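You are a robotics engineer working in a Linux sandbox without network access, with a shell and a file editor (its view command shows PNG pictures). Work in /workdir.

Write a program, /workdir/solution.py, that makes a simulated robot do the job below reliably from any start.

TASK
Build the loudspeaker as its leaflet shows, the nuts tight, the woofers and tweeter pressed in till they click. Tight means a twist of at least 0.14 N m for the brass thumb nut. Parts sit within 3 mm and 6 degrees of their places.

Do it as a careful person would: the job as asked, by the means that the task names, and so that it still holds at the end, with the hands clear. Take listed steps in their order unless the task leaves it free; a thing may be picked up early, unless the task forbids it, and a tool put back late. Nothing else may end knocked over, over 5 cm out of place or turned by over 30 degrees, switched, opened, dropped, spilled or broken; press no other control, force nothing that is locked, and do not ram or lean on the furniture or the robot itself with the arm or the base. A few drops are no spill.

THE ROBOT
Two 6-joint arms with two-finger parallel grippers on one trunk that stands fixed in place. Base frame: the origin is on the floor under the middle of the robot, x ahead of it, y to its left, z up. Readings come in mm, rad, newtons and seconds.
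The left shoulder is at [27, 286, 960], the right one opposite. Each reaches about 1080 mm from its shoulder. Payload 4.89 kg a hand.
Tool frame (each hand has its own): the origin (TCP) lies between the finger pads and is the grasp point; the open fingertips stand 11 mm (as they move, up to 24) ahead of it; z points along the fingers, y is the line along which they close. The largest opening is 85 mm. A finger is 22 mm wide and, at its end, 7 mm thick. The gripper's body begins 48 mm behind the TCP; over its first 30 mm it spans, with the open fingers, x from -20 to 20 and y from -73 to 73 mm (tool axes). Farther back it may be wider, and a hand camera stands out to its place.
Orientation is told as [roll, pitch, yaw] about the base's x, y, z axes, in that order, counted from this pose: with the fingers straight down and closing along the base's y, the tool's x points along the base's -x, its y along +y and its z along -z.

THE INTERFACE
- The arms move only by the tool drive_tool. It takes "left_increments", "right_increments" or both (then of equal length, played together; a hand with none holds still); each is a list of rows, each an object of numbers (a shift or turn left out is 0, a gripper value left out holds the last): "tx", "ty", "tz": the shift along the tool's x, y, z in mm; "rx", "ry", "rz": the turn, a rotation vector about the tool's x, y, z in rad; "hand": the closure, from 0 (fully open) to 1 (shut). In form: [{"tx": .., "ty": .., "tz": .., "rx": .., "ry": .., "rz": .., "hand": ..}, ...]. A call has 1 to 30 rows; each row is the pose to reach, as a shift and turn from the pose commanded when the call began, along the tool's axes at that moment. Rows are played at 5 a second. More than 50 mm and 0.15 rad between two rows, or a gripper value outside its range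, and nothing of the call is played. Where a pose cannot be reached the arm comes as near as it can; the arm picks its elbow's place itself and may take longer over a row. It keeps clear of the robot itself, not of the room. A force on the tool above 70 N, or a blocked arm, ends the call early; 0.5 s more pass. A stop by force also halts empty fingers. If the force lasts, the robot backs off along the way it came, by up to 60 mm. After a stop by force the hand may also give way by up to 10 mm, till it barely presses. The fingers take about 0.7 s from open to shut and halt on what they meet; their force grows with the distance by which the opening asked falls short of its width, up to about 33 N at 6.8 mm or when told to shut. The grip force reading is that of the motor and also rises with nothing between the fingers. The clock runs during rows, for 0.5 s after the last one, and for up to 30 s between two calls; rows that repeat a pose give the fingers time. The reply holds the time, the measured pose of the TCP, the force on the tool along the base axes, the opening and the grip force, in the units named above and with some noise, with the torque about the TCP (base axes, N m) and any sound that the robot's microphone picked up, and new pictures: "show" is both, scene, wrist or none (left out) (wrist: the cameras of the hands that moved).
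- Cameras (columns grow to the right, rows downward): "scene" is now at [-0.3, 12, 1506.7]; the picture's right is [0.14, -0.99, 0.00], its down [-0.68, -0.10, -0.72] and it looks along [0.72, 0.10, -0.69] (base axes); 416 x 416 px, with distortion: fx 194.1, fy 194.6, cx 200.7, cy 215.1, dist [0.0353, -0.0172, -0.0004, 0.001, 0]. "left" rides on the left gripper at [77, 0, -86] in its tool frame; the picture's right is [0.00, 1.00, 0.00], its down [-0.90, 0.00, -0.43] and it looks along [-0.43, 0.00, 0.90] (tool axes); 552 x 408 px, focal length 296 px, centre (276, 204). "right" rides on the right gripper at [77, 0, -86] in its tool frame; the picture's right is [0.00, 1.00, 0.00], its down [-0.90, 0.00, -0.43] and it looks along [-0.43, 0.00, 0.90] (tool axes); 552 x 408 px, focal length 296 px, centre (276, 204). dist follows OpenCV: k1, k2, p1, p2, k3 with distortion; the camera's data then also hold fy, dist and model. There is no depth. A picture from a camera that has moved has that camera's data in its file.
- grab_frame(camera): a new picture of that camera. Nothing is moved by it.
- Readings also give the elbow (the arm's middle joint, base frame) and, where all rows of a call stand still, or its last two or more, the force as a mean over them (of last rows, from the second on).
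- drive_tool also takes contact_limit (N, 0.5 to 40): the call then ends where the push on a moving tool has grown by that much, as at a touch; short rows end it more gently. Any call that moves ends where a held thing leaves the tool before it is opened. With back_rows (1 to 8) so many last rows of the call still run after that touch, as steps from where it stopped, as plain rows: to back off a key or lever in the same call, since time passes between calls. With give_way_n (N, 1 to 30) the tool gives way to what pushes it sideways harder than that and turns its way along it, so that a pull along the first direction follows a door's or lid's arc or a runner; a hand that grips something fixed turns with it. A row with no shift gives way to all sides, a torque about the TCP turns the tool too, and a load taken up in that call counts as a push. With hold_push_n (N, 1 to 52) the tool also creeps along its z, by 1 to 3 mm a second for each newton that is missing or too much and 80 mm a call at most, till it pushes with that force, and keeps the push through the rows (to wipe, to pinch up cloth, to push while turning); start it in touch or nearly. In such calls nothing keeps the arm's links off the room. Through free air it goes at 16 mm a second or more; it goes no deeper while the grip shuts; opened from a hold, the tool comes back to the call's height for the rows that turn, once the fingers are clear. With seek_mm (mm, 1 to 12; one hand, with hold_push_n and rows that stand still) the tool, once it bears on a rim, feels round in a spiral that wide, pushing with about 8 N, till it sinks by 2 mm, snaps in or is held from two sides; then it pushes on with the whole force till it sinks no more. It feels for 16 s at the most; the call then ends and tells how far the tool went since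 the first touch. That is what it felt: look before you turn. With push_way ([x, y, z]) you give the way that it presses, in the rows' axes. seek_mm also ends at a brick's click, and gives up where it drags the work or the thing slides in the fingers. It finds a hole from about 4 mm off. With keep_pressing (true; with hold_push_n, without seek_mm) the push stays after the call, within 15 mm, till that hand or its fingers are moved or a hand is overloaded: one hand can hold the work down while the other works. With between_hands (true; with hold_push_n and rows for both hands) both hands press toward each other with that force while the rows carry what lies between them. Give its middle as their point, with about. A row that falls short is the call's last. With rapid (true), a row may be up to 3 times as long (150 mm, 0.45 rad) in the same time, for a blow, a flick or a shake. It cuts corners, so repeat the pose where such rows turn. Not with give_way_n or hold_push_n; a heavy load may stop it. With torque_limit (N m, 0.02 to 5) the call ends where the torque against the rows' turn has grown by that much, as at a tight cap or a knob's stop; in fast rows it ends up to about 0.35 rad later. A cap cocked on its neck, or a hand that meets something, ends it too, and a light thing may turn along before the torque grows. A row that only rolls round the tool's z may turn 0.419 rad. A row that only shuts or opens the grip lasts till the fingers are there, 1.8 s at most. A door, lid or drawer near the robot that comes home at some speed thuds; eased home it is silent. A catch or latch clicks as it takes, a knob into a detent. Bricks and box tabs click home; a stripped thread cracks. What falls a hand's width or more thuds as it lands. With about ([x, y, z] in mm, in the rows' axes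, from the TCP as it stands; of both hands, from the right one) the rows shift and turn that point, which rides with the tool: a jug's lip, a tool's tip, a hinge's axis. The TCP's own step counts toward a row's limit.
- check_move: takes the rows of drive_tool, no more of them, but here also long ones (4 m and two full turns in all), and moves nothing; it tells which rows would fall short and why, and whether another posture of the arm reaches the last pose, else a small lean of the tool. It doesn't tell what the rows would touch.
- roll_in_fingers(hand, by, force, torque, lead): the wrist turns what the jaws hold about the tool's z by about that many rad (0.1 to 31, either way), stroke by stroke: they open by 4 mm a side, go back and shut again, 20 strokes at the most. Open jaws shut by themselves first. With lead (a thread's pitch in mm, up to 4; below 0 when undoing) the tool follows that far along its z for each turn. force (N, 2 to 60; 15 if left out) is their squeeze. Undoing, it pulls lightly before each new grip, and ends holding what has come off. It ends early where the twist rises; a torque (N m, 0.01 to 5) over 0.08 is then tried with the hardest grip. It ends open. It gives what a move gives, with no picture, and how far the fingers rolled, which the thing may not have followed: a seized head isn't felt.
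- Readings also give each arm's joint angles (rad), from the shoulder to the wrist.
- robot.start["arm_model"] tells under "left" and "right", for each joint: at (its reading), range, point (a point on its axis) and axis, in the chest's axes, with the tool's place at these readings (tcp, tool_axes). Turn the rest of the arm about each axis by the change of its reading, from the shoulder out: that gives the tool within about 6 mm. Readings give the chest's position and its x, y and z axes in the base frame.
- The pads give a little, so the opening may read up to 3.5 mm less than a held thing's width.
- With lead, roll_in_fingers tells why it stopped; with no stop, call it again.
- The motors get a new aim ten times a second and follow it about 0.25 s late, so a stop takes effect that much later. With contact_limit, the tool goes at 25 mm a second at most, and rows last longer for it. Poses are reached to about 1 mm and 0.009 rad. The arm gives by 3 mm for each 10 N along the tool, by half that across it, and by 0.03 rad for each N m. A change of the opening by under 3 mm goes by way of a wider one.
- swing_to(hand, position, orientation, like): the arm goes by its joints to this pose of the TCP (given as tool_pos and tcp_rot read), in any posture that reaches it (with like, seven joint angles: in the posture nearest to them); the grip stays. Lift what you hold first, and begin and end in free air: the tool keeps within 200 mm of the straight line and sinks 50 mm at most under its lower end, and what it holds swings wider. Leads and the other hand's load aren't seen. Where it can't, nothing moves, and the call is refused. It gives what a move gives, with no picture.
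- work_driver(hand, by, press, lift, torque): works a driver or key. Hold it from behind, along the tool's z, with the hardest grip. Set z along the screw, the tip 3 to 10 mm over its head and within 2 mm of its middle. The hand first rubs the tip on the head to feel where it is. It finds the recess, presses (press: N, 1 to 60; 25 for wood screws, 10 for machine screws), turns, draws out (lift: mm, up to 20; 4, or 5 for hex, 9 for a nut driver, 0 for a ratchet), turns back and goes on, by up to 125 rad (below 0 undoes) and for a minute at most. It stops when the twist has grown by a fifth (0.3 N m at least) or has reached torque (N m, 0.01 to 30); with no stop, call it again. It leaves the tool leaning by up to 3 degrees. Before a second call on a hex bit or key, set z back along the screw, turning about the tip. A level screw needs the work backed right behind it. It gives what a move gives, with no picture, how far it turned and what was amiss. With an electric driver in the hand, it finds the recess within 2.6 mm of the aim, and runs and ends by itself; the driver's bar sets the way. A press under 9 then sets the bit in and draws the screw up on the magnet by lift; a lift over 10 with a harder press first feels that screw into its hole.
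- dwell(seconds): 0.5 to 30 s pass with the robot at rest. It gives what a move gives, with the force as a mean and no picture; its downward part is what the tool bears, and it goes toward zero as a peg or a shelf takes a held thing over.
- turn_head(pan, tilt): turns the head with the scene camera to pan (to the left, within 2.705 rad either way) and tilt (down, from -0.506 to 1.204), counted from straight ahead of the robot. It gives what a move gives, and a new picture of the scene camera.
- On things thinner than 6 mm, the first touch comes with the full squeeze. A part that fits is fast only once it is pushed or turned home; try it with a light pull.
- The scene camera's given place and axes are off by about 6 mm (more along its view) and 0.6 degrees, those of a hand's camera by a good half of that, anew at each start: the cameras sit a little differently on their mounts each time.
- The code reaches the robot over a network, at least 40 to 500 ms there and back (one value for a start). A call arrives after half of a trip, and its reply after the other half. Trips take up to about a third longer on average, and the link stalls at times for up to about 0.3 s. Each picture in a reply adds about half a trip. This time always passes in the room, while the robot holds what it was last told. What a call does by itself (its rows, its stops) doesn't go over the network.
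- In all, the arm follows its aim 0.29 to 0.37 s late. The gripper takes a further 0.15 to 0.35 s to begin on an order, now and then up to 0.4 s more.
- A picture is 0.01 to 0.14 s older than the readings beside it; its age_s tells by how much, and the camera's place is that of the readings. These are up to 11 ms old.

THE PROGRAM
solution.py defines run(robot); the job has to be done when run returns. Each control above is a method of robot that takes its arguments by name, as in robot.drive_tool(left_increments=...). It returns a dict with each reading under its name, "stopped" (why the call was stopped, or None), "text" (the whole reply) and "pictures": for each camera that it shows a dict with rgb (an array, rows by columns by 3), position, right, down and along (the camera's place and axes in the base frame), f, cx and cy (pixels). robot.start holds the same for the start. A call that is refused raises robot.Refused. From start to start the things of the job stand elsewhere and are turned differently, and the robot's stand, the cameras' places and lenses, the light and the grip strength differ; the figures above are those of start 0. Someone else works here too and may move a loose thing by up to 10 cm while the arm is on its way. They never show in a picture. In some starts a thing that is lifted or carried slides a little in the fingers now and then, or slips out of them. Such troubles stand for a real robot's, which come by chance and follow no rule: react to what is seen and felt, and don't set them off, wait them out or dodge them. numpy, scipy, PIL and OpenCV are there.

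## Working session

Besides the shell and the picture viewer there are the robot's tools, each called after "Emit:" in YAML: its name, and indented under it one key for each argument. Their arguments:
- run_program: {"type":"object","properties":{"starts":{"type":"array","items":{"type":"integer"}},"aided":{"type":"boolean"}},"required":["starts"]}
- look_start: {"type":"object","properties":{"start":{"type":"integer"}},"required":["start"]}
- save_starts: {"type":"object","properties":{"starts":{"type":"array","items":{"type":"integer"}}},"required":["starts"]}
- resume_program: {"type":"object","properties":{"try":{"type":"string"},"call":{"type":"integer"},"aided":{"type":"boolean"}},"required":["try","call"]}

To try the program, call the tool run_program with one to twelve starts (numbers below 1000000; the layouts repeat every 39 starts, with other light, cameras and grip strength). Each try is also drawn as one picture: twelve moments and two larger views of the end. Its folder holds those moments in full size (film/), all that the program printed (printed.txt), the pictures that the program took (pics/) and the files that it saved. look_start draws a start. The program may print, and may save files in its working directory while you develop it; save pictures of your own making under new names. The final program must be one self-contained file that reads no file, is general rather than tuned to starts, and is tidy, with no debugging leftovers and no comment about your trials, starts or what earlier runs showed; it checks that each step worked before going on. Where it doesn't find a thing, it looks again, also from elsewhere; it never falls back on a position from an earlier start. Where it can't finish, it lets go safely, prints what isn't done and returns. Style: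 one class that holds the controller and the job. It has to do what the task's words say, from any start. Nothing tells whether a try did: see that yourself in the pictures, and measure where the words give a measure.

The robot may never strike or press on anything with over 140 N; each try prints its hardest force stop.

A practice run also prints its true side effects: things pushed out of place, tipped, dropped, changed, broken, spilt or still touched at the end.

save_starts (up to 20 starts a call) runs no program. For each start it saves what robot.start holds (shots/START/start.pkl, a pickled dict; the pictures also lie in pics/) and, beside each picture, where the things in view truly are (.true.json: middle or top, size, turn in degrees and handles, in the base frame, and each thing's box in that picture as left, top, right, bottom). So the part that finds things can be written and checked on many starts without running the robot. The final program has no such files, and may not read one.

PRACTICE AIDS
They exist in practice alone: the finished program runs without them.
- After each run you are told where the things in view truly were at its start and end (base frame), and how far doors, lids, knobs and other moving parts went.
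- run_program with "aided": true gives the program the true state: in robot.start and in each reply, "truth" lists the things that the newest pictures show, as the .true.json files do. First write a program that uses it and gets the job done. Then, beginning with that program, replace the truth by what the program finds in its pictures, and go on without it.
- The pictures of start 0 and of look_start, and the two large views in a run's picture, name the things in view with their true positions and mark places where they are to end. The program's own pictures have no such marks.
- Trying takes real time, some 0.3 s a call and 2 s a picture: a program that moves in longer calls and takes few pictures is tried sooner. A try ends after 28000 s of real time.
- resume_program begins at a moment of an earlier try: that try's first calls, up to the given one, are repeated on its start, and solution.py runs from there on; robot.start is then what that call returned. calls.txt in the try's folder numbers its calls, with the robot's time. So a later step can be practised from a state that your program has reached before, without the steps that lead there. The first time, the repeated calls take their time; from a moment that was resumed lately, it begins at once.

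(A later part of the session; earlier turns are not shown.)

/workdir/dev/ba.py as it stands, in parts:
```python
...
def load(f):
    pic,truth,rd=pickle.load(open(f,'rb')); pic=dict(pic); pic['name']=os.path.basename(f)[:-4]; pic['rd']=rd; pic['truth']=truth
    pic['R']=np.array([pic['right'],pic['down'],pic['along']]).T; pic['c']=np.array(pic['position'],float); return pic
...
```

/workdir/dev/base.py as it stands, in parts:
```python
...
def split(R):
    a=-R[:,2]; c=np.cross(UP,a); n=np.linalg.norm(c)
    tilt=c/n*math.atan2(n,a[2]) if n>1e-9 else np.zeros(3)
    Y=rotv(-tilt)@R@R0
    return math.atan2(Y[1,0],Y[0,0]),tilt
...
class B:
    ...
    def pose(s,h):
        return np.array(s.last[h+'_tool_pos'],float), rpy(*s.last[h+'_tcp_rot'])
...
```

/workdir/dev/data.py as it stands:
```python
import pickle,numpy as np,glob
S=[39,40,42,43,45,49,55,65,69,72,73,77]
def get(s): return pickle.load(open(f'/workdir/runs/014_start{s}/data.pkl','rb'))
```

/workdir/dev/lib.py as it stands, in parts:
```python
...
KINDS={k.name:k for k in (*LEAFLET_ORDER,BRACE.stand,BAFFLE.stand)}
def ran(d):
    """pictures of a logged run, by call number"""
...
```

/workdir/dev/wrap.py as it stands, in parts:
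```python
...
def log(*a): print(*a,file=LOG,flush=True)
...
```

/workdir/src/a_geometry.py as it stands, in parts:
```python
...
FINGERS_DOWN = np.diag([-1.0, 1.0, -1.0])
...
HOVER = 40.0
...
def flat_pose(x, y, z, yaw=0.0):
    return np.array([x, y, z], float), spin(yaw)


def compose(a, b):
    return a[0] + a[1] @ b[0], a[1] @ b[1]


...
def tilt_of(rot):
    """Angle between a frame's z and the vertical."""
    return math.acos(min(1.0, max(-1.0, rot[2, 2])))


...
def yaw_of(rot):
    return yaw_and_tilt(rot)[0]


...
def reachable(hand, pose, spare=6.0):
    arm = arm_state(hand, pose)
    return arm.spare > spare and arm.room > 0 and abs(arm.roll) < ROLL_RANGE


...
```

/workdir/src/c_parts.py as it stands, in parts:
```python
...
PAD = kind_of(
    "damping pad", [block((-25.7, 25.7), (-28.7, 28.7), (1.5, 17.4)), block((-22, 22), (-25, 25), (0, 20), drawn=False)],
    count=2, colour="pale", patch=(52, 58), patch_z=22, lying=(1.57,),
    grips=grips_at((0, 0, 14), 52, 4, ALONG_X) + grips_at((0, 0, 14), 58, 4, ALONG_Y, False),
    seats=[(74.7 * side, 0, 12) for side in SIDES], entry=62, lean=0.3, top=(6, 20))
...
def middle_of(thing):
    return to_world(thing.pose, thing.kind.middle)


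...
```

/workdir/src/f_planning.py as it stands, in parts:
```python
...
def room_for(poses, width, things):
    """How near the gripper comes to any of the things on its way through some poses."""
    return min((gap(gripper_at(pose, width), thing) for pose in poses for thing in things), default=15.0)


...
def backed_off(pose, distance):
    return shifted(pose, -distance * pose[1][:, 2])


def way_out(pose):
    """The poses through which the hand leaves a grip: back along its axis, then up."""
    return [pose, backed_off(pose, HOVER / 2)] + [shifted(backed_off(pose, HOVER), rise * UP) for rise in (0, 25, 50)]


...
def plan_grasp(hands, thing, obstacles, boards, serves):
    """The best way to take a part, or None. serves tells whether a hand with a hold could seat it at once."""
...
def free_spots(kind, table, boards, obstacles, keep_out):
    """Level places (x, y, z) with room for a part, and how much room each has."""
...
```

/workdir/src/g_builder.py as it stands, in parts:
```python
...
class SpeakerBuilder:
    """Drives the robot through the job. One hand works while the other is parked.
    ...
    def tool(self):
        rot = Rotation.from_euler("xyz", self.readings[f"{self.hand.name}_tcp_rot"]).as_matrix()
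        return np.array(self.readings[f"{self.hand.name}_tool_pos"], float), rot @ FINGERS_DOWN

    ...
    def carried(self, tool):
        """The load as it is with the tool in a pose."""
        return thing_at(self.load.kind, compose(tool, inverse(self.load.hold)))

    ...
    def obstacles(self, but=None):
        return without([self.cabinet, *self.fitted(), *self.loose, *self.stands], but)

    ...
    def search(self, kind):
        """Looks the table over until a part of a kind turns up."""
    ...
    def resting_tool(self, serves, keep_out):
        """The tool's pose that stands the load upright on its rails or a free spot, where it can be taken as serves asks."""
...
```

Emit:
run_program:
  starts: [78,79,80,81,82,83,84,85,86,87,88,89]
  aided: true

```text
start 78: the program ran to its end; ended at 1716 s after 534 calls; force stops 0; side effects: none; picture: runs/023_start78/film.png
truly, at the start (base frame, mm): speaker cabinet middle [925.0, 128.0, 788.0], turned -82.0 degrees; cabinet brace middle [738.0, 545.0, 778.0], turned -5.0 degrees; cabinet brace middle [725.0, 406.0, 778.0], turned -5.0 degrees; crossover board middle [922.0, -376.0, 752.0], turned 92.0 degrees; damping pad middle [804.0, 504.0, 758.0], turned 106.0 degrees; damping pad middle [787.0, 352.0, 758.0], turned -106.0 degrees; front baffle middle [931.0, 457.0, 764.0], turned -95.0 degrees; woofer middle [869.0, -229.0, 766.0], turned 84.0 degrees; woofer middle [697.0, -54.0, 763.0], turned -97.0 degrees; tweeter middle [788.0, -376.0, 753.0], turned -111.0 degrees; brass thumb nut middle [819.0, 9.0, 746.0], turned -73.0 degrees; brass thumb nut middle [752.0, 102.0, 746.0], turned 170.0 degrees; brass thumb nut middle [1071.0, -162.0, 746.0], turned 26.0 degrees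; brass thumb nut middle [942.0, -290.0, 754.0], turned 45.0 degrees; speaker parts board middle [866.0, -173.0, 744.0], turned -90.0 degrees
truly, at the end (base frame, mm): speaker cabinet middle [745.0, 126.0, 788.0], turned -82.0 degrees; cabinet brace middle [740.0, 162.0, 782.0], turned -82.0 degrees; damping pad middle [734.0, 200.0, 762.0], turned -82.0 degrees; front baffle middle [745.0, 125.0, 819.0], turned -82.0 degrees; woofer middle [756.0, 54.0, 815.0], turned 167.0 degrees; woofer middle [735.0, 196.0, 815.0], turned -179.0 degrees; tweeter middle [745.0, 125.0, 820.0], turned -103.0 degrees; brass thumb nut middle [771.0, 243.0, 830.0], turned -110.0 degrees; brass thumb nut middle [803.0, 21.0, 830.0], turned 131.0 degrees; brass thumb nut middle [687.0, 231.0, 830.0], turned 6.0 degrees
Setback: the fingers did not close on the thumb nut as they should.
The loudspeaker is built.

start 79: the program ran to its end; ended at 754 s after 348 calls; force stops 0; side effects: none; picture: runs/023_start79/film.png
truly, at the start (base frame, mm): speaker cabinet middle [868.0, 73.0, 788.0], turned -91.0 degrees; cabinet brace middle [684.0, 445.0, 778.0], turned -1.0 degrees; cabinet brace middle [682.0, 305.0, 778.0], turned -1.0 degrees; crossover board middle [952.0, -176.0, 760.0], turned 74.0 degrees; damping pad middle [762.0, 434.0, 758.0], turned -91.0 degrees; damping pad middle [752.0, 275.0, 758.0], turned 127.0 degrees; front baffle middle [883.0, 373.0, 764.0], turned -91.0 degrees; woofer middle [751.0, 107.0, 758.0], turned -69.0 degrees; woofer middle [685.0, -326.0, 766.0], turned 98.0 degrees; tweeter middle [862.0, -367.0, 761.0], turned 54.0 degrees; brass thumb nut middle [635.0, -239.0, 746.0], turned -138.0 degrees; brass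 thumb nut middle [890.0, -84.0, 751.0], turned 170.0 degrees; brass thumb nut middle [641.0, 30.0, 746.0], turned 63.0 degrees; brass thumb nut middle [755.0, -8.0, 746.0], turned 63.0 degrees; speaker parts board middle [828.0, -234.0, 744.0], turned -93.0 degrees
truly, at the end (base frame, mm): speaker cabinet middle [734.0, 60.0, 788.0], turned -57.0 degrees; cabinet brace middle [714.0, 92.0, 782.0], turned -57.0 degrees; front baffle middle [735.0, 60.0, 819.0], turned -57.0 degrees; woofer middle [746.0, -157.0, 766.0], turned -84.0 degrees; woofer middle [685.0, -326.0, 766.0], turned 98.0 degrees; tweeter middle [862.0, -367.0, 761.0], turned 54.0 degrees; brass thumb nut middle [635.0, -239.0, 746.0], turned -138.0 degrees; brass thumb nut middle [641.0, 30.0, 746.0], turned 63.0 degrees
Setback: there is no way to grip the thumb nut.
Setback: there is no way to grip the thumb nut.
Setback: there is no way to grip the thumb nut.
Setback: there is no way to grip the thumb nut.
Setback: there is no way to grip the thumb nut.
Setback: there is no way to grip the thumb nut.
Gave up: too many setbacks. Not fitted: 4 x thumb nut, 1 x tweeter, 2 x woofer.

start 80: the program ran to its end; ended at 1680 s after 519 calls; force stops 0; side effects: none; picture: runs/023_start80/film.png
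truly, at the start (base frame, mm): speaker cabinet middle [864.0, 70.0, 788.0], turned 95.0 degrees; cabinet brace middle [631.0, 472.0, 778.0], turned 1.0 degrees; cabinet brace middle [633.0, 332.0, 778.0], turned 1.0 degrees; crossover board middle [698.0, 81.0, 752.0], turned -159.0 degrees; damping pad middle [654.0, 177.0, 750.0], turned 15.0 degrees; damping pad middle [692.0, 493.0, 758.0], turned -48.0 degrees; front baffle middle [832.0, 406.0, 764.0], turned -89.0 degrees; woofer middle [625.0, -93.0, 763.0], turned -92.0 degrees; woofer middle [793.0, -166.0, 766.0], turned 118.0 degrees; tweeter middle [655.0, -356.0, 761.0], turned 137.0 degrees; brass thumb nut middle [914.0, -261.0, 754.0], turned 92.0 degrees; brass thumb nut middle [817.0, -239.0, 754.0], turned -78.0 degrees; brass thumb nut middle [869.0, -100.0, 754.0], turned 88.0 degrees; brass thumb nut middle [863.0, -207.0, 754.0], turned -25.0 degrees; speaker parts board middle [776.0, -236.0, 744.0], turned -88.0 degrees; speaker panel board middle [762.0, 404.0, 750.0], turned -89.0 degrees
truly, at the end (base frame, mm): speaker cabinet middle [744.0, 40.0, 788.0], turned 78.0 degrees; cabinet brace middle [737.0, 4.0, 782.0], turned -102.0 degrees; cabinet brace middle [751.0, 76.0, 782.0], turned -101.0 degrees; damping pad middle [759.0, 113.0, 762.0], turned 78.0 degrees; damping pad middle [729.0, -33.0, 762.0], turned -102.0 degrees; front baffle middle [745.0, 40.0, 819.0], turned -102.0 degrees; woofer middle [730.0, -31.0, 815.0], turned -73.0 degrees; woofer middle [759.0, 111.0, 815.0], turned 163.0 degrees; tweeter middle [745.0, 40.0, 820.0], turned 140.0 degrees; brass thumb nut middle [808.0, 141.0, 830.0], turned 64.0 degrees; brass thumb nut middle [680.0, -62.0, 830.0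], turned -104.0 degrees; brass thumb nut middle [763.0, -79.0, 830.0], turned 62.0 degrees; brass thumb nut middle [725.0, 158.0, 830.0], turned -42.0 degrees
Setback: the woofer slipped out of the fingers.
Setback: the woofer slipped out of the fingers.
The loudspeaker is built.

start 81: the program ran to its end; ended at 1536 s after 441 calls; force stops 0; side effects: none; picture: runs/023_start81/film.png
truly, at the start (base frame, mm): speaker cabinet middle [654.0, 544.0, 788.0], turned -88.0 degrees; cabinet brace middle [262.0, 718.0, 778.0], turned 40.0 degrees; cabinet brace middle [352.0, 611.0, 778.0], turned 40.0 degrees; crossover board middle [795.0, 387.0, 760.0], turned -54.0 degrees; damping pad middle [443.0, 643.0, 758.0], turned -18.0 degrees; front baffle middle [461.0, 792.0, 764.0], turned -50.0 degrees; woofer middle [855.0, 482.0, 766.0], turned 1.0 degrees; woofer middle [938.0, 241.0, 766.0], turned 169.0 degrees; tweeter middle [893.0, 73.0, 753.0], turned 146.0 degrees; brass thumb nut middle [779.0, 159.0, 754.0], turned 70.0 degrees; brass thumb nut middle [951.0, 504.0, 746.0], turned -169.0 degrees; brass thumb nut middle [559.0, 318.0, 746.0], turned -173.0 degrees; brass thumb nut middle [721.0, 295.0, 754.0], turned 75.0 degrees; speaker panel board middle [407.0, 748.0, 750.0], turned -50.0 degrees
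truly, at the end (base frame, mm): speaker cabinet middle [655.0, 544.0, 788.0], turned -88.0 degrees; damping pad middle [652.0, 619.0, 762.0], turned -88.0 degrees; front baffle middle [655.0, 544.0, 819.0], turned -88.0 degrees; woofer middle [658.0, 472.0, 815.0], turned 63.0 degrees; woofer middle [653.0, 616.0, 815.0], turned -114.0 degrees; tweeter middle [655.0, 544.0, 820.0], turned 148.0 degrees; brass thumb nut middle [609.0, 655.0, 830.0], turned 51.0 degrees; brass thumb nut middle [694.0, 658.0, 830.0], turned 156.0 degrees; speaker panel board middle [407.0, 747.0, 750.0], turned -50.0 degrees
Setback: the damping pad slipped out of the fingers.
The loudspeaker is built.

start 82: the program ran to its end; ended at 2106 s after 674 calls; force stops 0; side effects: none; picture: runs/023_start82/film.png
truly, at the start (base frame, mm): speaker cabinet middle [866.0, 67.0, 788.0], turned -88.0 degrees; cabinet brace middle [690.0, 457.0, 778.0], turned 6.0 degrees; cabinet brace middle [704.0, 318.0, 778.0], turned 6.0 degrees; crossover board middle [939.0, -165.0, 760.0], turned -54.0 degrees; damping pad middle [744.0, 462.0, 758.0], turned -78.0 degrees; damping pad middle [992.0, 432.0, 755.0], turned -2.0 degrees; front baffle middle [896.0, 408.0, 764.0], turned -84.0 degrees; woofer middle [693.0, 155.0, 758.0], turned -99.0 degrees; woofer middle [680.0, -92.0, 766.0], turned 132.0 degrees; tweeter middle [713.0, -409.0, 753.0], turned -108.0 degrees; brass thumb nut middle [782.0, -150.0, 754.0], turned 55.0 degrees; brass thumb nut middle [847.0, -131.0, 754.0], turned -58.0 degrees; brass thumb nut middle [925.0, -399.0, 746.0], turned -88.0 degrees; brass thumb nut middle [653.0, -206.0, 749.0], turned -103.0 degrees; speaker parts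 board middle [816.0, -223.0, 744.0], turned -89.0 degrees
truly, at the end (base frame, mm): speaker cabinet middle [748.0, 50.0, 788.0], turned -53.0 degrees; damping pad middle [792.0, -11.0, 762.0], turned -54.0 degrees; front baffle middle [749.0, 49.0, 819.0], turned -53.0 degrees; woofer middle [707.0, 107.0, 815.0], turned -167.0 degrees; woofer middle [792.0, -9.0, 815.0], turned 124.0 degrees; tweeter middle [749.0, 49.0, 820.0], turned -102.0 degrees; brass thumb nut middle [781.0, -66.0, 830.0], turned 32.0 degrees; brass thumb nut middle [849.0, -16.0, 830.0], turned -83.0 degrees
Setback: the crossover board does not go into its seat.
Setback: the crossover board does not go into its seat.
Setback: the baffle does not go into its seat.
The loudspeaker is built.

start 83: the program ran to its end; ended at 452 s after 198 calls; force stops 0; side effects: spk pad1 is still touched; picture: runs/023_start83/film.png
truly, at the start (base frame, mm): speaker cabinet middle [874.0, 27.0, 788.0], turned -99.0 degrees; cabinet brace middle [690.0, 421.0, 778.0], turned 5.0 degrees; cabinet brace middle [703.0, 282.0, 778.0], turned 5.0 degrees; crossover board middle [737.0, -501.0, 752.0], turned 95.0 degrees; damping pad middle [750.0, 377.0, 758.0], turned 56.0 degrees; damping pad middle [711.0, 37.0, 750.0], turned 61.0 degrees; front baffle middle [895.0, 370.0, 764.0], turned -85.0 degrees; woofer middle [778.0, -286.0, 766.0], turned -163.0 degrees; woofer middle [691.0, -76.0, 758.0], turned 22.0 degrees; tweeter middle [823.0, -414.0, 761.0], turned -69.0 degrees; brass thumb nut middle [842.0, -173.0, 754.0], turned 127.0 degrees; brass thumb nut middle [855.0, -323.0, 754.0], turned 14.0 degrees; brass thumb nut middle [1032.0, -261.0, 746.0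], turned -51.0 degrees; brass thumb nut middle [660.0, -231.0, 754.0], turned 31.0 degrees; speaker panel board middle [826.0, 363.0, 750.0], turned -85.0 degrees; speaker parts board middle [806.0, -286.0, 744.0], turned -89.0 degrees
truly, at the end (base frame, mm): speaker cabinet middle [874.0, 27.0, 788.0], turned -99.0 degrees; cabinet brace middle [690.0, 421.0, 778.0], turned 5.0 degrees; cabinet brace middle [703.0, 282.0, 778.0], turned 5.0 degrees; crossover board middle [737.0, -501.0, 752.0], turned 95.0 degrees; damping pad middle [750.0, 377.0, 758.0], turned 56.0 degrees; damping pad middle [425.0, 347.0, 1080.0], turned 90.0 degrees; front baffle middle [895.0, 370.0, 764.0], turned -85.0 degrees; woofer middle [778.0, -286.0, 766.0], turned -163.0 degrees; woofer middle [691.0, -76.0, 758.0], turned 22.0 degrees; tweeter middle [823.0, -414.0, 761.0], turned -69.0 degrees; brass thumb nut middle [855.0, -323.0, 754.0], turned 14.0 degrees; brass thumb nut middle [1032.0, -261.0, 746.0], turned -51.0 degrees; brass thumb nut middle [660.0, -231.0, 754.0], turned 31.0 degrees
Setback: there is no room to set the damping pad down.
Setback: there is no room to set the damping pad down.
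Setback: there is no room to set the damping pad down.
Setback: there is no room to set the damping pad down.
Setback: there is no room to set the damping pad down.
Setback: there is no room to set the damping pad down.
Gave up: too many setbacks. Not fitted: 1 x crossover board, 2 x damping pad, 2 x brace, 1 x baffle, 4 x thumb nut, 1 x tweeter, 2 x woofer.

start 84: the program ran to its end; ended at 1821 s after 555 calls; force stops 0; side effects: none; picture: runs/023_start84/film.png
truly, at the start (base frame, mm): speaker cabinet middle [786.0, -10.0, 788.0], turned -172.0 degrees; cabinet brace middle [695.0, 360.0, 778.0], turned -2.0 degrees; cabinet brace middle [692.0, 220.0, 778.0], turned -2.0 degrees; crossover board middle [966.0, 47.0, 752.0], turned -165.0 degrees; damping pad middle [763.0, 293.0, 758.0], turned -153.0 degrees; damping pad middle [687.0, 125.0, 754.0], turned 26.0 degrees; front baffle middle [893.0, 285.0, 764.0], turned -92.0 degrees; woofer middle [786.0, -259.0, 766.0], turned -111.0 degrees; woofer middle [919.0, -197.0, 766.0], turned 94.0 degrees; tweeter middle [878.0, -411.0, 761.0], turned -73.0 degrees; brass thumb nut middle [737.0, -123.0, 746.0], turned 113.0 degrees; brass thumb nut middle [712.0, -213.0, 754.0], turned -68.0 degrees; brass thumb nut middle [965.0, -373.0, 754.0], turned -48.0 degrees; brass thumb nut middle [869.0, -287.0, 754.0], turned -133.0 degrees; speaker parts board middle [834.0, -316.0, 744.0], turned -92.0 degrees; speaker panel board middle [823.0, 287.0, 750.0], turned -92.0 degrees
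truly, at the end (base frame, mm): speaker cabinet middle [742.0, -24.0, 788.0], turned -128.0 degrees; cabinet brace middle [719.0, -52.0, 782.0], turned -128.0 degrees; crossover board middle [742.0, -24.0, 768.0], turned -128.0 degrees; damping pad middle [696.0, -81.0, 762.0], turned -128.0 degrees; damping pad middle [787.0, 35.0, 762.0], turned 52.0 degrees; front baffle middle [741.0, -23.0, 819.0], turned -128.0 degrees; woofer middle [697.0, -80.0, 815.0], turned -74.0 degrees; woofer middle [786.0, 34.0, 815.0], turned 132.0 degrees; tweeter middle [741.0, -23.0, 820.0], turned -67.0 degrees; brass thumb nut middle [845.0, 39.0, 830.0], turned 155.0 degrees; brass thumb nut middle [705.0, -138.0, 830.0], turned -93.0 degrees; brass thumb nut middle [639.0, -86.0, 830.0], turned -157.0 degrees
Setback: the thumb nut slipped out of the fingers.
Setback: the thumb nut slipped out of the fingers.
Setback: the thumb nut slipped out of the fingers.
The loudspeaker is built.

start 85: the program ran to its end; ended at 1848 s after 533 calls; force stops 0; side effects: none; picture: runs/023_start85/film.png
truly, at the start (base frame, mm): speaker cabinet middle [780.0, 126.0, 788.0], turned -94.0 degrees; cabinet brace middle [626.0, 507.0, 778.0], turned 2.0 degrees; cabinet brace middle [632.0, 367.0, 778.0], turned 2.0 degrees; crossover board middle [681.0, -357.0, 756.0], turned -101.0 degrees; damping pad middle [669.0, 606.0, 754.0], turned -11.0 degrees; damping pad middle [659.0, 150.0, 750.0], turned -125.0 degrees; front baffle middle [829.0, 445.0, 764.0], turned -88.0 degrees; woofer middle [905.0, -151.0, 766.0], turned -164.0 degrees; woofer middle [801.0, -237.0, 766.0], turned 161.0 degrees; tweeter middle [894.0, -254.0, 761.0], turned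 180.0 degrees; brass thumb nut middle [656.0, -294.0, 754.0], turned -148.0 degrees; brass thumb nut middle [716.0, -174.0, 754.0], turned -111.0 degrees; brass thumb nut middle [717.0, -49.0, 750.0], turned 172.0 degrees; brass thumb nut middle [660.0, 51.0, 746.0], turned 111.0 degrees; speaker panel board middle [759.0, 442.0, 750.0], turned -88.0 degrees; speaker parts board middle [783.0, -189.0, 744.0], turned -88.0 degrees
truly, at the end (base frame, mm): speaker cabinet middle [779.0, 125.0, 788.0], turned -95.0 degrees; damping pad middle [785.0, 199.0, 762.0], turned -94.0 degrees; front baffle middle [779.0, 126.0, 819.0], turned -95.0 degrees; woofer middle [773.0, 54.0, 815.0], turned -109.0 degrees; woofer middle [785.0, 197.0, 815.0], turned -143.0 degrees; tweeter middle [779.0, 126.0, 820.0], turned -170.0 degrees; brass thumb nut middle [812.0, 10.0, 830.0], turned -167.0 degrees; brass thumb nut middle [727.0, 17.0, 830.0], turned -141.0 degrees; brass thumb nut middle [830.0, 234.0, 830.0], turned 118.0 degrees; brass thumb nut middle [746.0, 241.0, 830.0], turned 87.0 degrees
Setback: the tweeter is not where it was.
The loudspeaker is built.

start 86: the program ran to its end; ended at 637 s after 285 calls; force stops 0; side effects: none; picture: runs/023_start86/film.png
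truly, at the start (base frame, mm): speaker cabinet middle [808.0, 86.0, 788.0], turned -91.0 degrees; cabinet brace middle [647.0, 465.0, 778.0], turned 0.0 degrees; cabinet brace middle [647.0, 325.0, 778.0], turned 0.0 degrees; crossover board middle [803.0, -174.0, 760.0], turned 69.0 degrees; damping pad middle [705.0, 475.0, 758.0], turned 77.0 degrees; damping pad middle [703.0, 261.0, 758.0], turned 97.0 degrees; front baffle middle [847.0, 395.0, 764.0], turned -90.0 degrees; woofer middle [675.0, 44.0, 758.0], turned 146.0 degrees; woofer middle [591.0, -327.0, 762.0], turned -177.0 degrees; tweeter middle [707.0, -268.0, 761.0], turned -64.0 degrees; brass thumb nut middle [736.0, -158.0, 754.0], turned 13.0 degrees; brass thumb nut middle [818.0, -76.0, 751.0], turned -3.0 degrees; brass thumb nut middle [803.0, -307.0, 754.0], turned 25.0 degrees; brass thumb nut middle [675.0, -181.0, 754.0], turned -145.0 degrees; speaker parts board middle [766.0, -223.0, 744.0], turned -90.0 degrees
truly, at the end (base frame, mm): speaker cabinet middle [780.0, 72.0, 788.0], turned -75.0 degrees; cabinet brace middle [789.0, 36.0, 782.0], turned -75.0 degrees; cabinet brace middle [771.0, 107.0, 782.0], turned -75.0 degrees; front baffle middle [780.0, 71.0, 819.0], turned -75.0 degrees; woofer middle [675.0, 44.0, 758.0], turned 146.0 degrees; woofer middle [591.0, -327.0, 762.0], turned -177.0 degrees; tweeter middle [707.0, -268.0, 761.0], turned -64.0 degrees; brass thumb nut middle [736.0, -158.0, 754.0], turned 13.0 degrees; brass thumb nut middle [818.0, -76.0, 751.0], turned -3.0 degrees; brass thumb nut middle [803.0, -307.0, 754.0], turned 25.0 degrees; brass thumb nut middle [675.0, -181.0, 754.0], turned -145.0 degrees
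Setback: there is no way to grip the thumb nut.
Setback: there is no way to grip the thumb nut.
Setback: there is no way to grip the thumb nut.
Setback: there is no way to grip the thumb nut.
Setback: there is no way to grip the thumb nut.
Setback: there is no way to grip the thumb nut.
Gave up: too many setbacks. Not fitted: 4 x thumb nut, 1 x tweeter, 2 x woofer.

start 87: the program ran to its end; ended at 1785 s after 501 calls; force stops 0; side effects: none; picture: runs/023_start87/film.png
truly, at the start (base frame, mm): speaker cabinet middle [846.0, 24.0, 788.0], turned 82.0 degrees; cabinet brace middle [647.0, 418.0, 778.0], turned 2.0 degrees; cabinet brace middle [651.0, 278.0, 778.0], turned 2.0 degrees; crossover board middle [837.0, -349.0, 760.0], turned -83.0 degrees; damping pad middle [709.0, 337.0, 758.0], turned -176.0 degrees; damping pad middle [662.0, -26.0, 750.0], turned -26.0 degrees; front baffle middle [849.0, 354.0, 764.0], turned -88.0 degrees; woofer middle [706.0, 88.0, 758.0], turned 140.0 degrees; woofer middle [768.0, -171.0, 766.0], turned 30.0 degrees; tweeter middle [674.0, -394.0, 761.0], turned 68.0 degrees; brass thumb nut middle [596.0, -346.0, 746.0], turned -166.0 degrees; brass thumb nut middle [728.0, 19.0, 746.0], turned -113.0 degrees; brass thumb nut middle [676.0, -131.0, 750.0], turned 93.0 degrees; brass thumb nut middle [733.0, -30.0, 746.0], turned -32.0 degrees; speaker parts board middle [766.0, -273.0, 744.0], turned -90.0 degrees; speaker panel board middle [779.0, 352.0, 750.0], turned -88.0 degrees
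truly, at the end (base frame, mm): speaker cabinet middle [817.0, 40.0, 788.0], turned 90.0 degrees; cabinet brace middle [817.0, 76.0, 782.0], turned 90.0 degrees; damping pad middle [817.0, 114.0, 762.0], turned -90.0 degrees; front baffle middle [817.0, 40.0, 819.0], turned -90.0 degrees; woofer middle [818.0, 112.0, 815.0], turned 79.0 degrees; woofer middle [817.0, -32.0, 815.0], turned 90.0 degrees; tweeter middle [817.0, 40.0, 820.0], turned 68.0 degrees; brass thumb nut middle [775.0, -73.0, 830.0], turned 164.0 degrees; brass thumb nut middle [775.0, 152.0, 830.0], turned -137.0 degrees; brass thumb nut middle [860.0, 152.0, 830.0], turned 68.0 degrees; brass thumb nut middle [860.0, -73.0, 830.0], turned -52.0 degrees
Setback: the thumb nut is not where it was.
The loudspeaker is built.

start 88: the program ran to its end; ended at 1705 s after 512 calls; force stops 0; side effects: none; picture: runs/023_start88/film.png
truly, at the start (base frame, mm): speaker cabinet middle [898.0, 11.0, 788.0], turned 30.0 degrees; cabinet brace middle [754.0, 383.0, 778.0], turned -1.0 degrees; cabinet brace middle [751.0, 243.0, 778.0], turned -1.0 degrees; crossover board middle [894.0, -333.0, 760.0], turned -116.0 degrees; damping pad middle [833.0, 456.0, 756.0], turned -47.0 degrees; damping pad middle [820.0, 271.0, 758.0], turned -109.0 degrees; front baffle middle [953.0, 309.0, 764.0], turned -91.0 degrees; woofer middle [744.0, -319.0, 766.0], turned 126.0 degrees; woofer middle [917.0, -189.0, 766.0], turned 41.0 degrees; tweeter middle [922.0, -459.0, 753.0], turned -143.0 degrees; brass thumb nut middle [709.0, -69.0, 746.0], turned -137.0 degrees; brass thumb nut middle [799.0, -395.0, 754.0], turned 31.0 degrees; brass thumb nut middle [722.0, 60.0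, 746.0], turned -85.0 degrees; brass thumb nut middle [746.0, -133.0, 746.0], turned 122.0 degrees; speaker parts board middle [868.0, -305.0, 744.0], turned -88.0 degrees; speaker panel board middle [883.0, 311.0, 750.0], turned -91.0 degrees
truly, at the end (base frame, mm): speaker cabinet middle [822.0, 25.0, 788.0], turned 80.0 degrees; cabinet brace middle [828.0, 61.0, 782.0], turned 80.0 degrees; damping pad middle [835.0, 98.0, 762.0], turned -100.0 degrees; front baffle middle [822.0, 25.0, 819.0], turned -100.0 degrees; woofer middle [834.0, 96.0, 815.0], turned 71.0 degrees; woofer middle [809.0, -46.0, 815.0], turned 107.0 degrees; tweeter middle [822.0, 25.0, 820.0], turned -139.0 degrees; brass thumb nut middle [884.0, 128.0, 830.0], turned -157.0 degrees; brass thumb nut middle [761.0, -78.0, 830.0], turned 1.0 degrees; brass thumb nut middle [800.0, 143.0, 830.0], turned -109.0 degrees; brass thumb nut middle [844.0, -93.0, 830.0], turned 81.0 degrees
The loudspeaker is built.

start 89: the program ran to its end; ended at 1745 s after 488 calls; force stops 0; side effects: none; picture: runs/023_start89/film.png
truly, at the start (base frame, mm): speaker cabinet middle [904.0, 93.0, 788.0], turned -173.0 degrees; cabinet brace middle [745.0, 388.0, 778.0], turned 3.0 degrees; cabinet brace middle [752.0, 248.0, 778.0], turned 3.0 degrees; crossover board middle [988.0, -230.0, 760.0], turned 76.0 degrees; damping pad middle [803.0, 453.0, 758.0], turned -131.0 degrees; damping pad middle [802.0, 332.0, 758.0], turned -171.0 degrees; front baffle middle [949.0, 329.0, 764.0], turned -87.0 degrees; woofer middle [725.0, -44.0, 758.0], turned -19.0 degrees; woofer middle [767.0, -442.0, 758.0], turned 159.0 degrees; tweeter middle [930.0, -364.0,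 761.0], turned -102.0 degrees; brass thumb nut middle [697.0, -449.0, 746.0], turned 72.0 degrees; brass thumb nut middle [763.0, -165.0, 754.0], turned -180.0 degrees; brass thumb nut middle [872.0, -303.0, 754.0], turned -130.0 degrees; speaker parts board middle [866.0, -273.0, 744.0], turned -90.0 degrees; speaker panel board middle [879.0, 325.0, 750.0], turned -87.0 degrees
truly, at the end (base frame, mm): speaker cabinet middle [782.0, 16.0, 788.0], turned 110.0 degrees; cabinet brace middle [794.0, -19.0, 782.0], turned -70.0 degrees; cabinet brace middle [769.0, 50.0, 782.0], turned 110.0 degrees; crossover board middle [781.0, 15.0, 768.0], turned 110.0 degrees; damping pad middle [806.0, -54.0, 762.0], turned -70.0 degrees; damping pad middle [756.0, 86.0, 762.0], turned -69.0 degrees; front baffle middle [781.0, 15.0, 819.0], turned -70.0 degrees; woofer middle [806.0, -53.0, 815.0], turned -89.0 degrees; woofer middle [757.0, 83.0, 815.0], turned 119.0 degrees; tweeter middle [781.0, 15.0, 820.0], turned -98.0 degrees; brass thumb nut middle [783.0, 136.0, 830.0], turned 75.0 degrees; brass thumb nut middle [703.0, 107.0, 830.0], turned 45.0 degrees; brass thumb nut middle [860.0, -75.0, 830.0], turned -158.0 degrees
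The loudspeaker is built.
```

```bash
cd /workdir; cat > dev/odd.py <<'E'
# odd.py <run prefix>: the noteworthy lines of the logs
import sys,glob,re,numpy as np
num=lambda s:np.array(s.split(),float)
for f in sorted(glob.glob(f'/workdir/runs/{sys.argv[1]}*/log.txt')):
    L=open(f).read().split('\n'); print('==',f.split('/')[-2],L[-2]); last=''; kind=''; st=[]; seen=set()
    for l in L:
        l=l.strip(); o=None
        if m:=re.search(r'fit_next (\w+)$|fit_next (\w+) \w+$',l): kind=(m[1] or m[2])[:3]
        if '!!' in l:
            k=l.split(': ')[-1]
            if k!=last and k not in seen: o=l
            if 'no way' in k or 'no room' in k: seen.add(k)
            last=k
        elif 'FOLLOW' in l or 'Traceback' in l or 'Error' in l: o=l
        elif 'STOP' in l and 'torque asked' not in l and "['snap']" not in l: o=re.sub('; the commanded.*?one','',l)
        elif m:=re.search(r'(inspect|measure_load|track_cabinet) ->.*ERR\[(.*?)\] y(\S+)',l):
            if np.abs(num(m[2])).max()>1.8 and np.abs(num(m[2])).max()<40: o=l
        elif m:=re.search(r'lower -> (\w+) stops \[(.*?)\]',l): st.append(f'{kind}{len(m[2].split())}'+('' if m[1]=='True' else 'F'))
        elif m:=re.search(r'proud (\S+)',l):
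            if abs(float(m[1]))>1.6: o=l+' '+kind
        elif m:=re.search(r'view_seat -> (NONE|\w+ m(\S+))',l):
            if m[1]=='NONE' or float(m[2])<.55: o=l
        if '!!' not in l and 'pick ->' in l: last=''
        if o: print('  ',re.sub(r' \(\d+\.\ds\)','',o)[:170])
    print('  ',' '.join(st))
E
python dev/odd.py 023
```

```text
== 023_start78 END calls 534 t 1716.4 real 2526 cpu 68
   #64 !! pick: the fingers did not close on the thumb nut as they should
   #332 touch_top -> proud 1.7 thu
   #396 touch_top -> proud 1.7 thu
   cro1 dam1 dam1 bra2 bra4 baf1 thu5 thu2 thu2 thu2 twe1 woo1 woo1
== 023_start79 END calls 348 t 753.5 real 1105 cpu 74
   #302 !! pick: there is no way to grip the thumb nut
   cro1 dam1 dam1 bra2 bra3 baf3
== 023_start80 END calls 519 t 1680.5 real 2453 cpu 61
   #465 STOP stopped in row 6 (right hand): the held thing left the tool  [792.8, -165.2, 821.5] [-0.4, -0.5, -0.9] w 0.0
   #465 !! pick: the woofer slipped out of the fingers
   #484 STOP stopped in row 8 (right hand): the held thing left the tool  [787.9, -123.6, 902.1] [-0.4, -0.5, 0.2] w 0.0
   #484 !! insert: the woofer slipped out of the fingers
   cro1 dam1 dam1 bra2 bra2 baf1 thu11 thu1 thu1 thu2 twe1 woo1 woo1
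== 023_start81 END calls 441 t 1535.8 real 2357 cpu 57
   #111 STOP stopped in row 14 (left hand): the held thing left the tool  [450.3, 690.5, 906.1] [-1.9, 1.1, 0.2] w 10.2
   #111 !! insert: the damping pad slipped out of the fingers
   #226 measure_load -> baffl[654.9 544.9 851.1] y92.0 T0.1 m0.00 ERR[ 0.9  0.9 -1.9] y0.0 T1
   #327 touch_top -> proud 1.7 thu
   cro1 dam1 dam1 bra2 bra2 baf2 thu2 thu1 thu1 thu3 twe1 woo1 woo1
== 023_start82 END calls 674 t 2106.3 real 2992 cpu 83
   #117 !! insert: the crossover board does not go into its seat
   #149 !! insert: the crossover board does not go into its seat
   #384 !! insert: the baffle does not go into its seat
   #514 measure_load -> thumb[ 650.3 -206.   859.6] y179.3 T48.9 m0.00 ERR[-2.7 -0.   1.6] y-0.0 T44
   #551 touch_top -> proud 1.7 thu
   cro4F cro1F cro1 dam1 dam1 bra7 bra2 baf32F baf3 thu7 thu5 thu2 thu1 twe2 woo1 woo1
== 023_start83 END calls 198 t 451.7 real 800 cpu 84
   #49 !! set_down: there is no room to set the damping pad down
   
== 023_start84 END calls 555 t 1820.6 real 2670 cpu 109
   #51 STOP stopped in row 11 (left hand): the held thing left the tool ['thud'] [764.1, 148.8, 878.6] [0.6, 0.3, 0.6] w 0.2
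   #51 !! set_down: the thumb nut slipped out of the fingers
   #366 touch_top -> proud 1.7 thu
   #414 STOP stopped in row 8 (right hand): the held thing left the tool  [934.5, -308.5, 888.0] [0.5, 0.5, -0.6] w 0.0
   #414 !! insert: the thumb nut slipped out of the fingers
   #432 STOP stopped in row 10 (right hand): the held thing left the tool ['thud'] [909.5, -265.6, 892.8] [1.7, -1.5, -1.8] w 0.0
   #432 !! insert: the thumb nut slipped out of the fingers
   cro1 dam1 dam1 bra2 bra2 baf1 thu1 thu1 thu3 thu1 twe2 woo1 woo1
== 023_start85 END calls 533 t 1847.5 real 2764 cpu 114
   #409 !! inspect: the tweeter is not where it was
   cro1 dam1 dam1 bra3 bra3 baf2 thu4 thu2 thu1 thu2 twe1 woo1 woo1
== 023_start86 END calls 285 t 636.8 real 1011 cpu 68
   #239 !! pick: there is no way to grip the thumb nut
   cro1 dam1 dam1 bra3 bra4 baf8
== 023_start87 END calls 501 t 1784.7 real 2576 cpu 85
   #316 touch_top -> proud 1.7 thu
   #334 measure_load -> thumb[ 676.6 -127.3  861.5] y89.8 T49.8 m0.00 ERR[-0.4  3.7  1.5] y-0.0 T45
   #377 !! inspect: the thumb nut is not where it was
   cro2 dam1 dam1 bra2 bra2 baf11 thu1 thu1 thu2 thu1 twe1 woo1 woo1
== 023_start88 END calls 512 t 1704.6 real 2503 cpu 72
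   #293 touch_top -> proud 1.7 thu
   #325 touch_top -> proud 1.7 thu
   cro5 dam1 dam1 bra3 bra2 baf3 thu2 thu2 thu4 thu3 twe1 woo1 woo1
== 023_start89 END calls 488 t 1744.9 real 2488 cpu 61
   #326 touch_top -> proud 1.7 thu
   #356 touch_top -> proud 1.8 thu
   cro1 dam1 dam1 bra2 bra3 baf8 thu1 thu1 thu1 thu2 twe1 woo1 woo1
```

```bash
cd /workdir; grep -m2 -B3 "no way" runs/023_start79/log.txt runs/023_start86/log.txt -h| cut -c1-170 | grep inspect; sed -n '/place_cabinet/,/no room/p' runs/023_start83/log.txt | grep -v " fit " | cut -c1-250 | head -12;  sed -n '/fit_next crossover/,/#1[67].* lower/p' runs/023_start82/log.txt | grep "measure_load\|lower\|pick ->\| fit \|inspect" | cut -c1-170|head -40; grep "lower.*False" runs/023_start82/log.txt | tail -1;  grep "measure_load -> baf" runs/023_start82/log.txt; grep -B6 "did not close" runs/023_start78/log.txt | grep inspect
```

```text
    #302 inspect -> thumb[890.6 -83.5 749.7] y79.7 T89.5 m0.63 ERR[ 0.6  0.5 -1.3] y0.0 T90 (1.0s)
    #239 inspect -> thumb[817.9 -76.1 750. ] y87.8 T89.6 m0.61 ERR[-0.1 -0.1 -1. ] y-0.0 T90 (1.1s)
#32 t67 place_cabinet
  #36 track_cabinet -> cabin[874.4  26.6 788. ] y81.4 T0.0 m0.57 ERR[ 0.4 -0.4  0. ] y0.4 T0 (0.3s)
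  plan_slide (array([-120.,    0.]), np.float64(0.6), 'left', ['dampi[711.4  36.7 750. ] y60.7 T0.0 m0.63']) 0.3
  #36 t105 pick dampi[711.4  36.7 750. ] y60.7 T0.0 m0.63 
    #40 inspect -> dampi[711.2  37.3 751.3] y60.9 T0.7 m0.64 ERR[0.2 0.3 1.3] y-0.1 T0 (1.0s)
  #47 pick -> True left w52.2 [710.9  35.3 798.6] y-29 T0 (1.1s)
  #47 t132 set_down  [cabin[874.4  26.6 788. ] y81.4 T0.0 m0.00 cabin[864.4  26.6 788. ] y84.3 T0.0 m0.00]
    #49 measure_load -> dampi[711.8  35.6 858.9] y60.8 T0.4 m0.00 ERR[-0.2 -0.4  0.9] y-0.2 T0 (0.1s)
    #49 !! set_down: there is no room to set the damping pad down
  #49 !! place_cabinet: there is no room to set the damping pad down
#49 t135 recover
  #50 t137 set_down 
    #79 inspect -> cross[ 938.9 -165.4  759.8] y126.0 T0.0 m0.84 ERR[-0.1 -0.4 -0.2] y-0.0 T0 (0.6s)
  #88 pick -> False right w28.9 [ 936.9 -166.   807.7] y6 T9 (0.9s)
        fit cross n246 m0.64 d[ 0.4 -0.  -0.4] r[-0. -0.  0.]
        fit cross n249 m0.63 d[ 0.5 -0.  -0.5] r[ 0.   -0.01  0.  ]
        fit cross n253 m0.64 d[ 0.5 -0.   3.4] r[ 0.   -0.04  0.  ]
        fit cross n248 m0.63 d[ 0.6 -0.   7.4] r[ 0.   -0.02 -0.  ]
        fit cross n270 m0.44 d[4.  0.3 3.2] r[ 0.01 -0.05  0.  ]
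    #90 measure_load -> cross[ 935.9 -166.2  866. ] y126.0 T0.2 m0.00 ERR[-0.1 -0.2 -0. ] y0.0 T0 (0.2s)
    #99 inspect -> cross[ 721.5 -290.7  759.9] y120.2 T0.0 m0.86 ERR[-0.5  0.3 -0.1] y0.2 T0 (0.7s)
  #106 pick -> True right w28.7 [ 721.2 -292.4  808.1] y30 T0 (1.0s)
        fit cross n224 m0.61 d[ 0.2  0.  -0.1] r[-0.  0.  0.]
        fit cross n233 m0.60 d[ 0.3  0.1 -0.3] r[-0.  0.  0.]
        fit cross n233 m0.59 d[0.3 0.1 3.6] r[-0.  0. -0.]
        fit cross n224 m0.61 d[0.6 0.3 7.2] r[-0.  0.  0.]
        fit cross n220 m0.51 d[ 0.9  0.6 10.5] r[-0.02  0.03  0.  ]
    #110 measure_load -> cross[746.5  50.6 844.8] y126.8 T0.2 m0.00 ERR[-0.5 -0.4 -0.2] y-0.2 T0 (0.1s)
    #117 lower -> False stops [9.2 6.4 8.4 9.9] end [ 1.3  0.3 74.2] (0.0s)
        fit cross n224 m0.65 d[ 0.2  0.  -0.1] r[-0.  0.  0.]
        fit cross n235 m0.63 d[ 0.2  0.1 -0.3] r[-0.  0.  0.]
        fit cross n233 m0.63 d[0.3 0.1 3.7] r[-0.  0. -0.]
        fit cross n227 m0.63 d[0.5 0.2 7.4] r[0. 0. 0.]
        fit cross n225 m0.61 d[ 0.8  0.4 10.9] r[ 0. -0.  0.]
    #120 measure_load -> cross[744.1  50.7 870.9] y126.0 T0.3 m0.00 ERR[ 0.1 -0.3 -0.1] y-0.0 T1 (0.2s)
    #133 inspect -> cross[ 720.7 -288.8  759.9] y89.8 T0.0 m0.86 ERR[-0.3  0.2 -0.1] y-0.2 T0 (0.7s)
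  #141 pick -> True right w29.0 [ 719.1 -289.6  807.1] y-0 T0 (1.1s)
        fit cross n224 m0.62 d[ 0.2  0.1 -0.3] r[ 0. -0. -0.]
        fit cross n229 m0.63 d[ 0.4  0.2 -0.5] r[ 0. -0.  0.]
        fit cross n233 m0.62 d[0.4 0.2 3.4] r[ 0. -0.  0.]
        fit cross n233 m0.55 d[0.6 0.4 7.5] r[ 0.03 -0.04 -0.  ]
        fit cross n219 m0.56 d[ 0.9  0.6 10.6] r[-0.02  0.03 -0.  ]
    #145 measure_load -> cross[746.6  48.5 843.3] y126.5 T0.3 m0.00 ERR[-0.4  0.5  0.3] y0.5 T0 (0.2s)
    #149 lower -> False stops [9.6] end [ 0.5  2.  74.2] (0.0s)
        fit cross n224 m0.64 d[ 0.1  0.  -0.1] r[ 0. -0. -0.]
        fit cross n234 m0.63 d[ 0.2  0.1 -0.3] r[ 0. -0. -0.]
        fit cross n233 m0.62 d[0.3 0.1 3.6] r[ 0. -0. -0.]
        fit cross n226 m0.63 d[0.3 0.1 7.6] r[ 0. -0. -0.]
        fit cross n227 m0.57 d[ 0.9  0.6 10.7] r[ 0. -0.  0.]
    #152 measure_load -> cross[744.5  50.8 871.4] y126.5 T0.3 m0.00 ERR[ 0.5 -0.2  0.4] y0.5 T0 (0.1s)
    #165 inspect -> cross[ 720.7 -290.6  759.9] y89.6 T0.0 m0.83 ERR[-0.3 -0.6 -0.1] y0.6 T0 (0.7s)
  #174 pick -> True right w28.7 [ 719.5 -291.   807. ] y-0 T0 (1.0s)
    #384 lower -> False stops [21.8 22.  21.6 22.3 21.5 21.3 22.  19.7 21.8 22.  22.2 22.3 22.2 22.4 22.1 20.9 20.8 22.2 22.2 19.9 22.2 21.6 22.6 21.9 21.6 21.3 21.7 22.5 19.6 21.8 22.9 21.3] end [ 1.  -2.5 37.3] (0.2s)
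    #350 measure_load -> baffl[746.   50.4 857.9] y126.7 T0.3 m0.00 ERR[ 1.   1.4 -0.1] y-0.3 T0 (0.1s)
    #387 measure_load -> baffl[746.1  53.7 870. ] y127.1 T0.3 m0.00 ERR[ 1.1  0.7 -0. ] y0.1 T1 (0.1s)
    #411 measure_load -> baffl[745.3  53.  855.1] y126.7 T0.4 m0.00 ERR[-0.7 -0.   0.1] y-0.3 T1 (0.2s)
    #58 inspect -> thumb[752.  101.6 746.4] y-0.0 T0.0 m0.80 ERR[ 0.  -0.4  0.4] y0.0 T0 (0.4s)
```

```bash
cd /workdir/dev; cat >> lib.py <<'E'
def builder(run,call):
    """a SpeakerBuilder with the beliefs at a picture"""
    D,P=ran(run); p=P[call]; s=SpeakerBuilder.__new__(SpeakerBuilder); rec=[r for r in D.shots if r['call']==call][0]
    s.hands=D.hands; s.hand=p.hand; s.table=D.table; s.boards=D.boards; s.stands=D.stands; s.cabinet=p.cabinet; s.loose=p.loose
    s.filled=[(KINDS[k],[x for x in KINDS[k].seats if tuple(x)==tuple(z)][0]) for k,z in rec['filled']]
    s.load=rec['load'] and SimpleNamespace(kind=KINDS[rec['load'][0]],hold=rec['load'][1],width=rec['load'][2])
    s.readings={p.hand.name+'_tool_pos':p.tool[0],p.hand.name+'_tcp_rot':Rotation.from_matrix(p.tool[1]@FINGERS_DOWN).as_euler('xyz'),p.hand.name+'_grip_width':p.width}
    return s,P
def desc(t): return f"{t.kind.name[:5]}{middle_of(t).round(1)} y{math.degrees(yaw_of(t.pose[1])):.1f} T{math.degrees(tilt_of(t.pose[1])):.1f} m{t.match:.2f}"
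E
cat > t29.py <<'E'
from lib import *
s,P=builder('023_start83',49)
print(s.table.pose[0],yaw_of(s.table.pose[1]),[desc(b) for b in s.boards]); print([desc(t) for t in s.loose])
spots,room=free_spots(PAD,s.table,s.boards,s.obstacles(),[s.cabinet]); print(len(spots),spots[:5])
E
OMP_NUM_THREADS=1 python t29.py
```

```text
[616.05  21.2  740.  ] 0.00026347550236662925 ['board[825.3 363.3 744. ] y5.3 T0.0 m0.00', 'board[ 805.  -286.4  744. ] y0.9 T0.0 m0.00']
['baffl[895.2 369.7 764.4] y95.3 T0.0 m0.00', 'cross[ 737.2 -500.5  751.8] y95.3 T0.0 m0.00', 'brace[702.7 281.7 777.9] y5.3 T0.0 m0.00', 'brace[690.4 421.7 776.6] y5.3 T0.4 m0.00', 'woofe[ 778.6 -285.4  766.2] y10.4 T0.0 m0.00', 'woofe[690.8 -75.8 758.2] y-2.5 T0.0 m0.00', 'tweet[ 822.7 -413.6  761.3] y0.1 T0.0 m0.00', 'dampi[750.6 376.4 758. ] y56.3 T0.0 m0.00', 'thumb[ 841.6 -173.6  754.4] y0.0 T0.0 m0.00', 'thumb[1032.  -260.6  746.3] y0.1 T0.0 m0.00', 'thumb[ 659.7 -231.4  754.3] y-0.1 T0.0 m0.00', 'thumb[ 855.2 -323.   753.2] y-0.0 T1.4 m0.00']
269 [[ 840.8  -530.73  740.  ]
 [ 852.8  -530.73  740.  ]
 [ 864.8  -530.73  740.  ]
 [ 876.8  -530.73  740.  ]
 [ 888.8  -530.73  740.  ]]
```

```bash
cd /workdir/dev; cat > t29.py <<'E'
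from lib import *
s,P=builder('023_start83',49)
ob=s.obstacles(); hold=s.load.hold; print(hold[0],tilt_of(hold[1]@FINGERS_DOWN))
for spot in [(711,37,740),(711,90,740)]:
  for yaw in (0,1.06):
    tool=compose(flat_pose(*spot,yaw),hold); t=s.carried(tool)
    print(reachable(s.hand,backed_off(tool,HOVER)),room_for(way_out(tool),62,ob),plan_grasp(s.hands,t,ob,s.boards,lambda h,o:True) is not None)
spots,room=free_spots(PAD,s.table,s.boards,ob,[s.cabinet]); print(np.unique((spots[:,:2]/60).round()*60,axis=0).tolist())
print(s.resting_tool(lambda h,o:True,()))
E
OMP_NUM_THREADS=1 python t29.py
```

```text
[ 0.   -0.27 31.22] 2.580956827951785e-08
True 15.0 True
True 15.0 True
True 15.0 True
True 15.0 True
[[660.0, 0.0], [660.0, 60.0], [660.0, 120.0], [660.0, 180.0], [660.0, 540.0], [660.0, 600.0], [720.0, -360.0], [720.0, -300.0], [720.0, -180.0], [720.0, 0.0], [720.0, 60.0], [720.0, 120.0], [720.0, 180.0], [720.0, 540.0], [720.0, 600.0], [780.0, -0.0], [780.0, 60.0], [780.0, 120.0], [780.0, 180.0], [780.0, 540.0], [780.0, 600.0], [840.0, -540.0], [840.0, -480.0], [840.0, -240.0], [840.0, 540.0], [840.0, 600.0], [900.0, -540.0], [900.0, -480.0], [900.0, -360.0], [900.0, -300.0], [900.0, -240.0], [900.0, -180.0], [900.0, 540.0], [900.0, 600.0], [960.0, -540.0], [960.0, -480.0], [960.0, 540.0], [960.0, 600.0]]
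(array([721.06,  57.2 , 771.22]), array([[-0.97,  0.26,  0.  ],
       [ 0.26,  0.97, -0.  ],
       [ 0.  ,  0.  , -1.  ]]))
```

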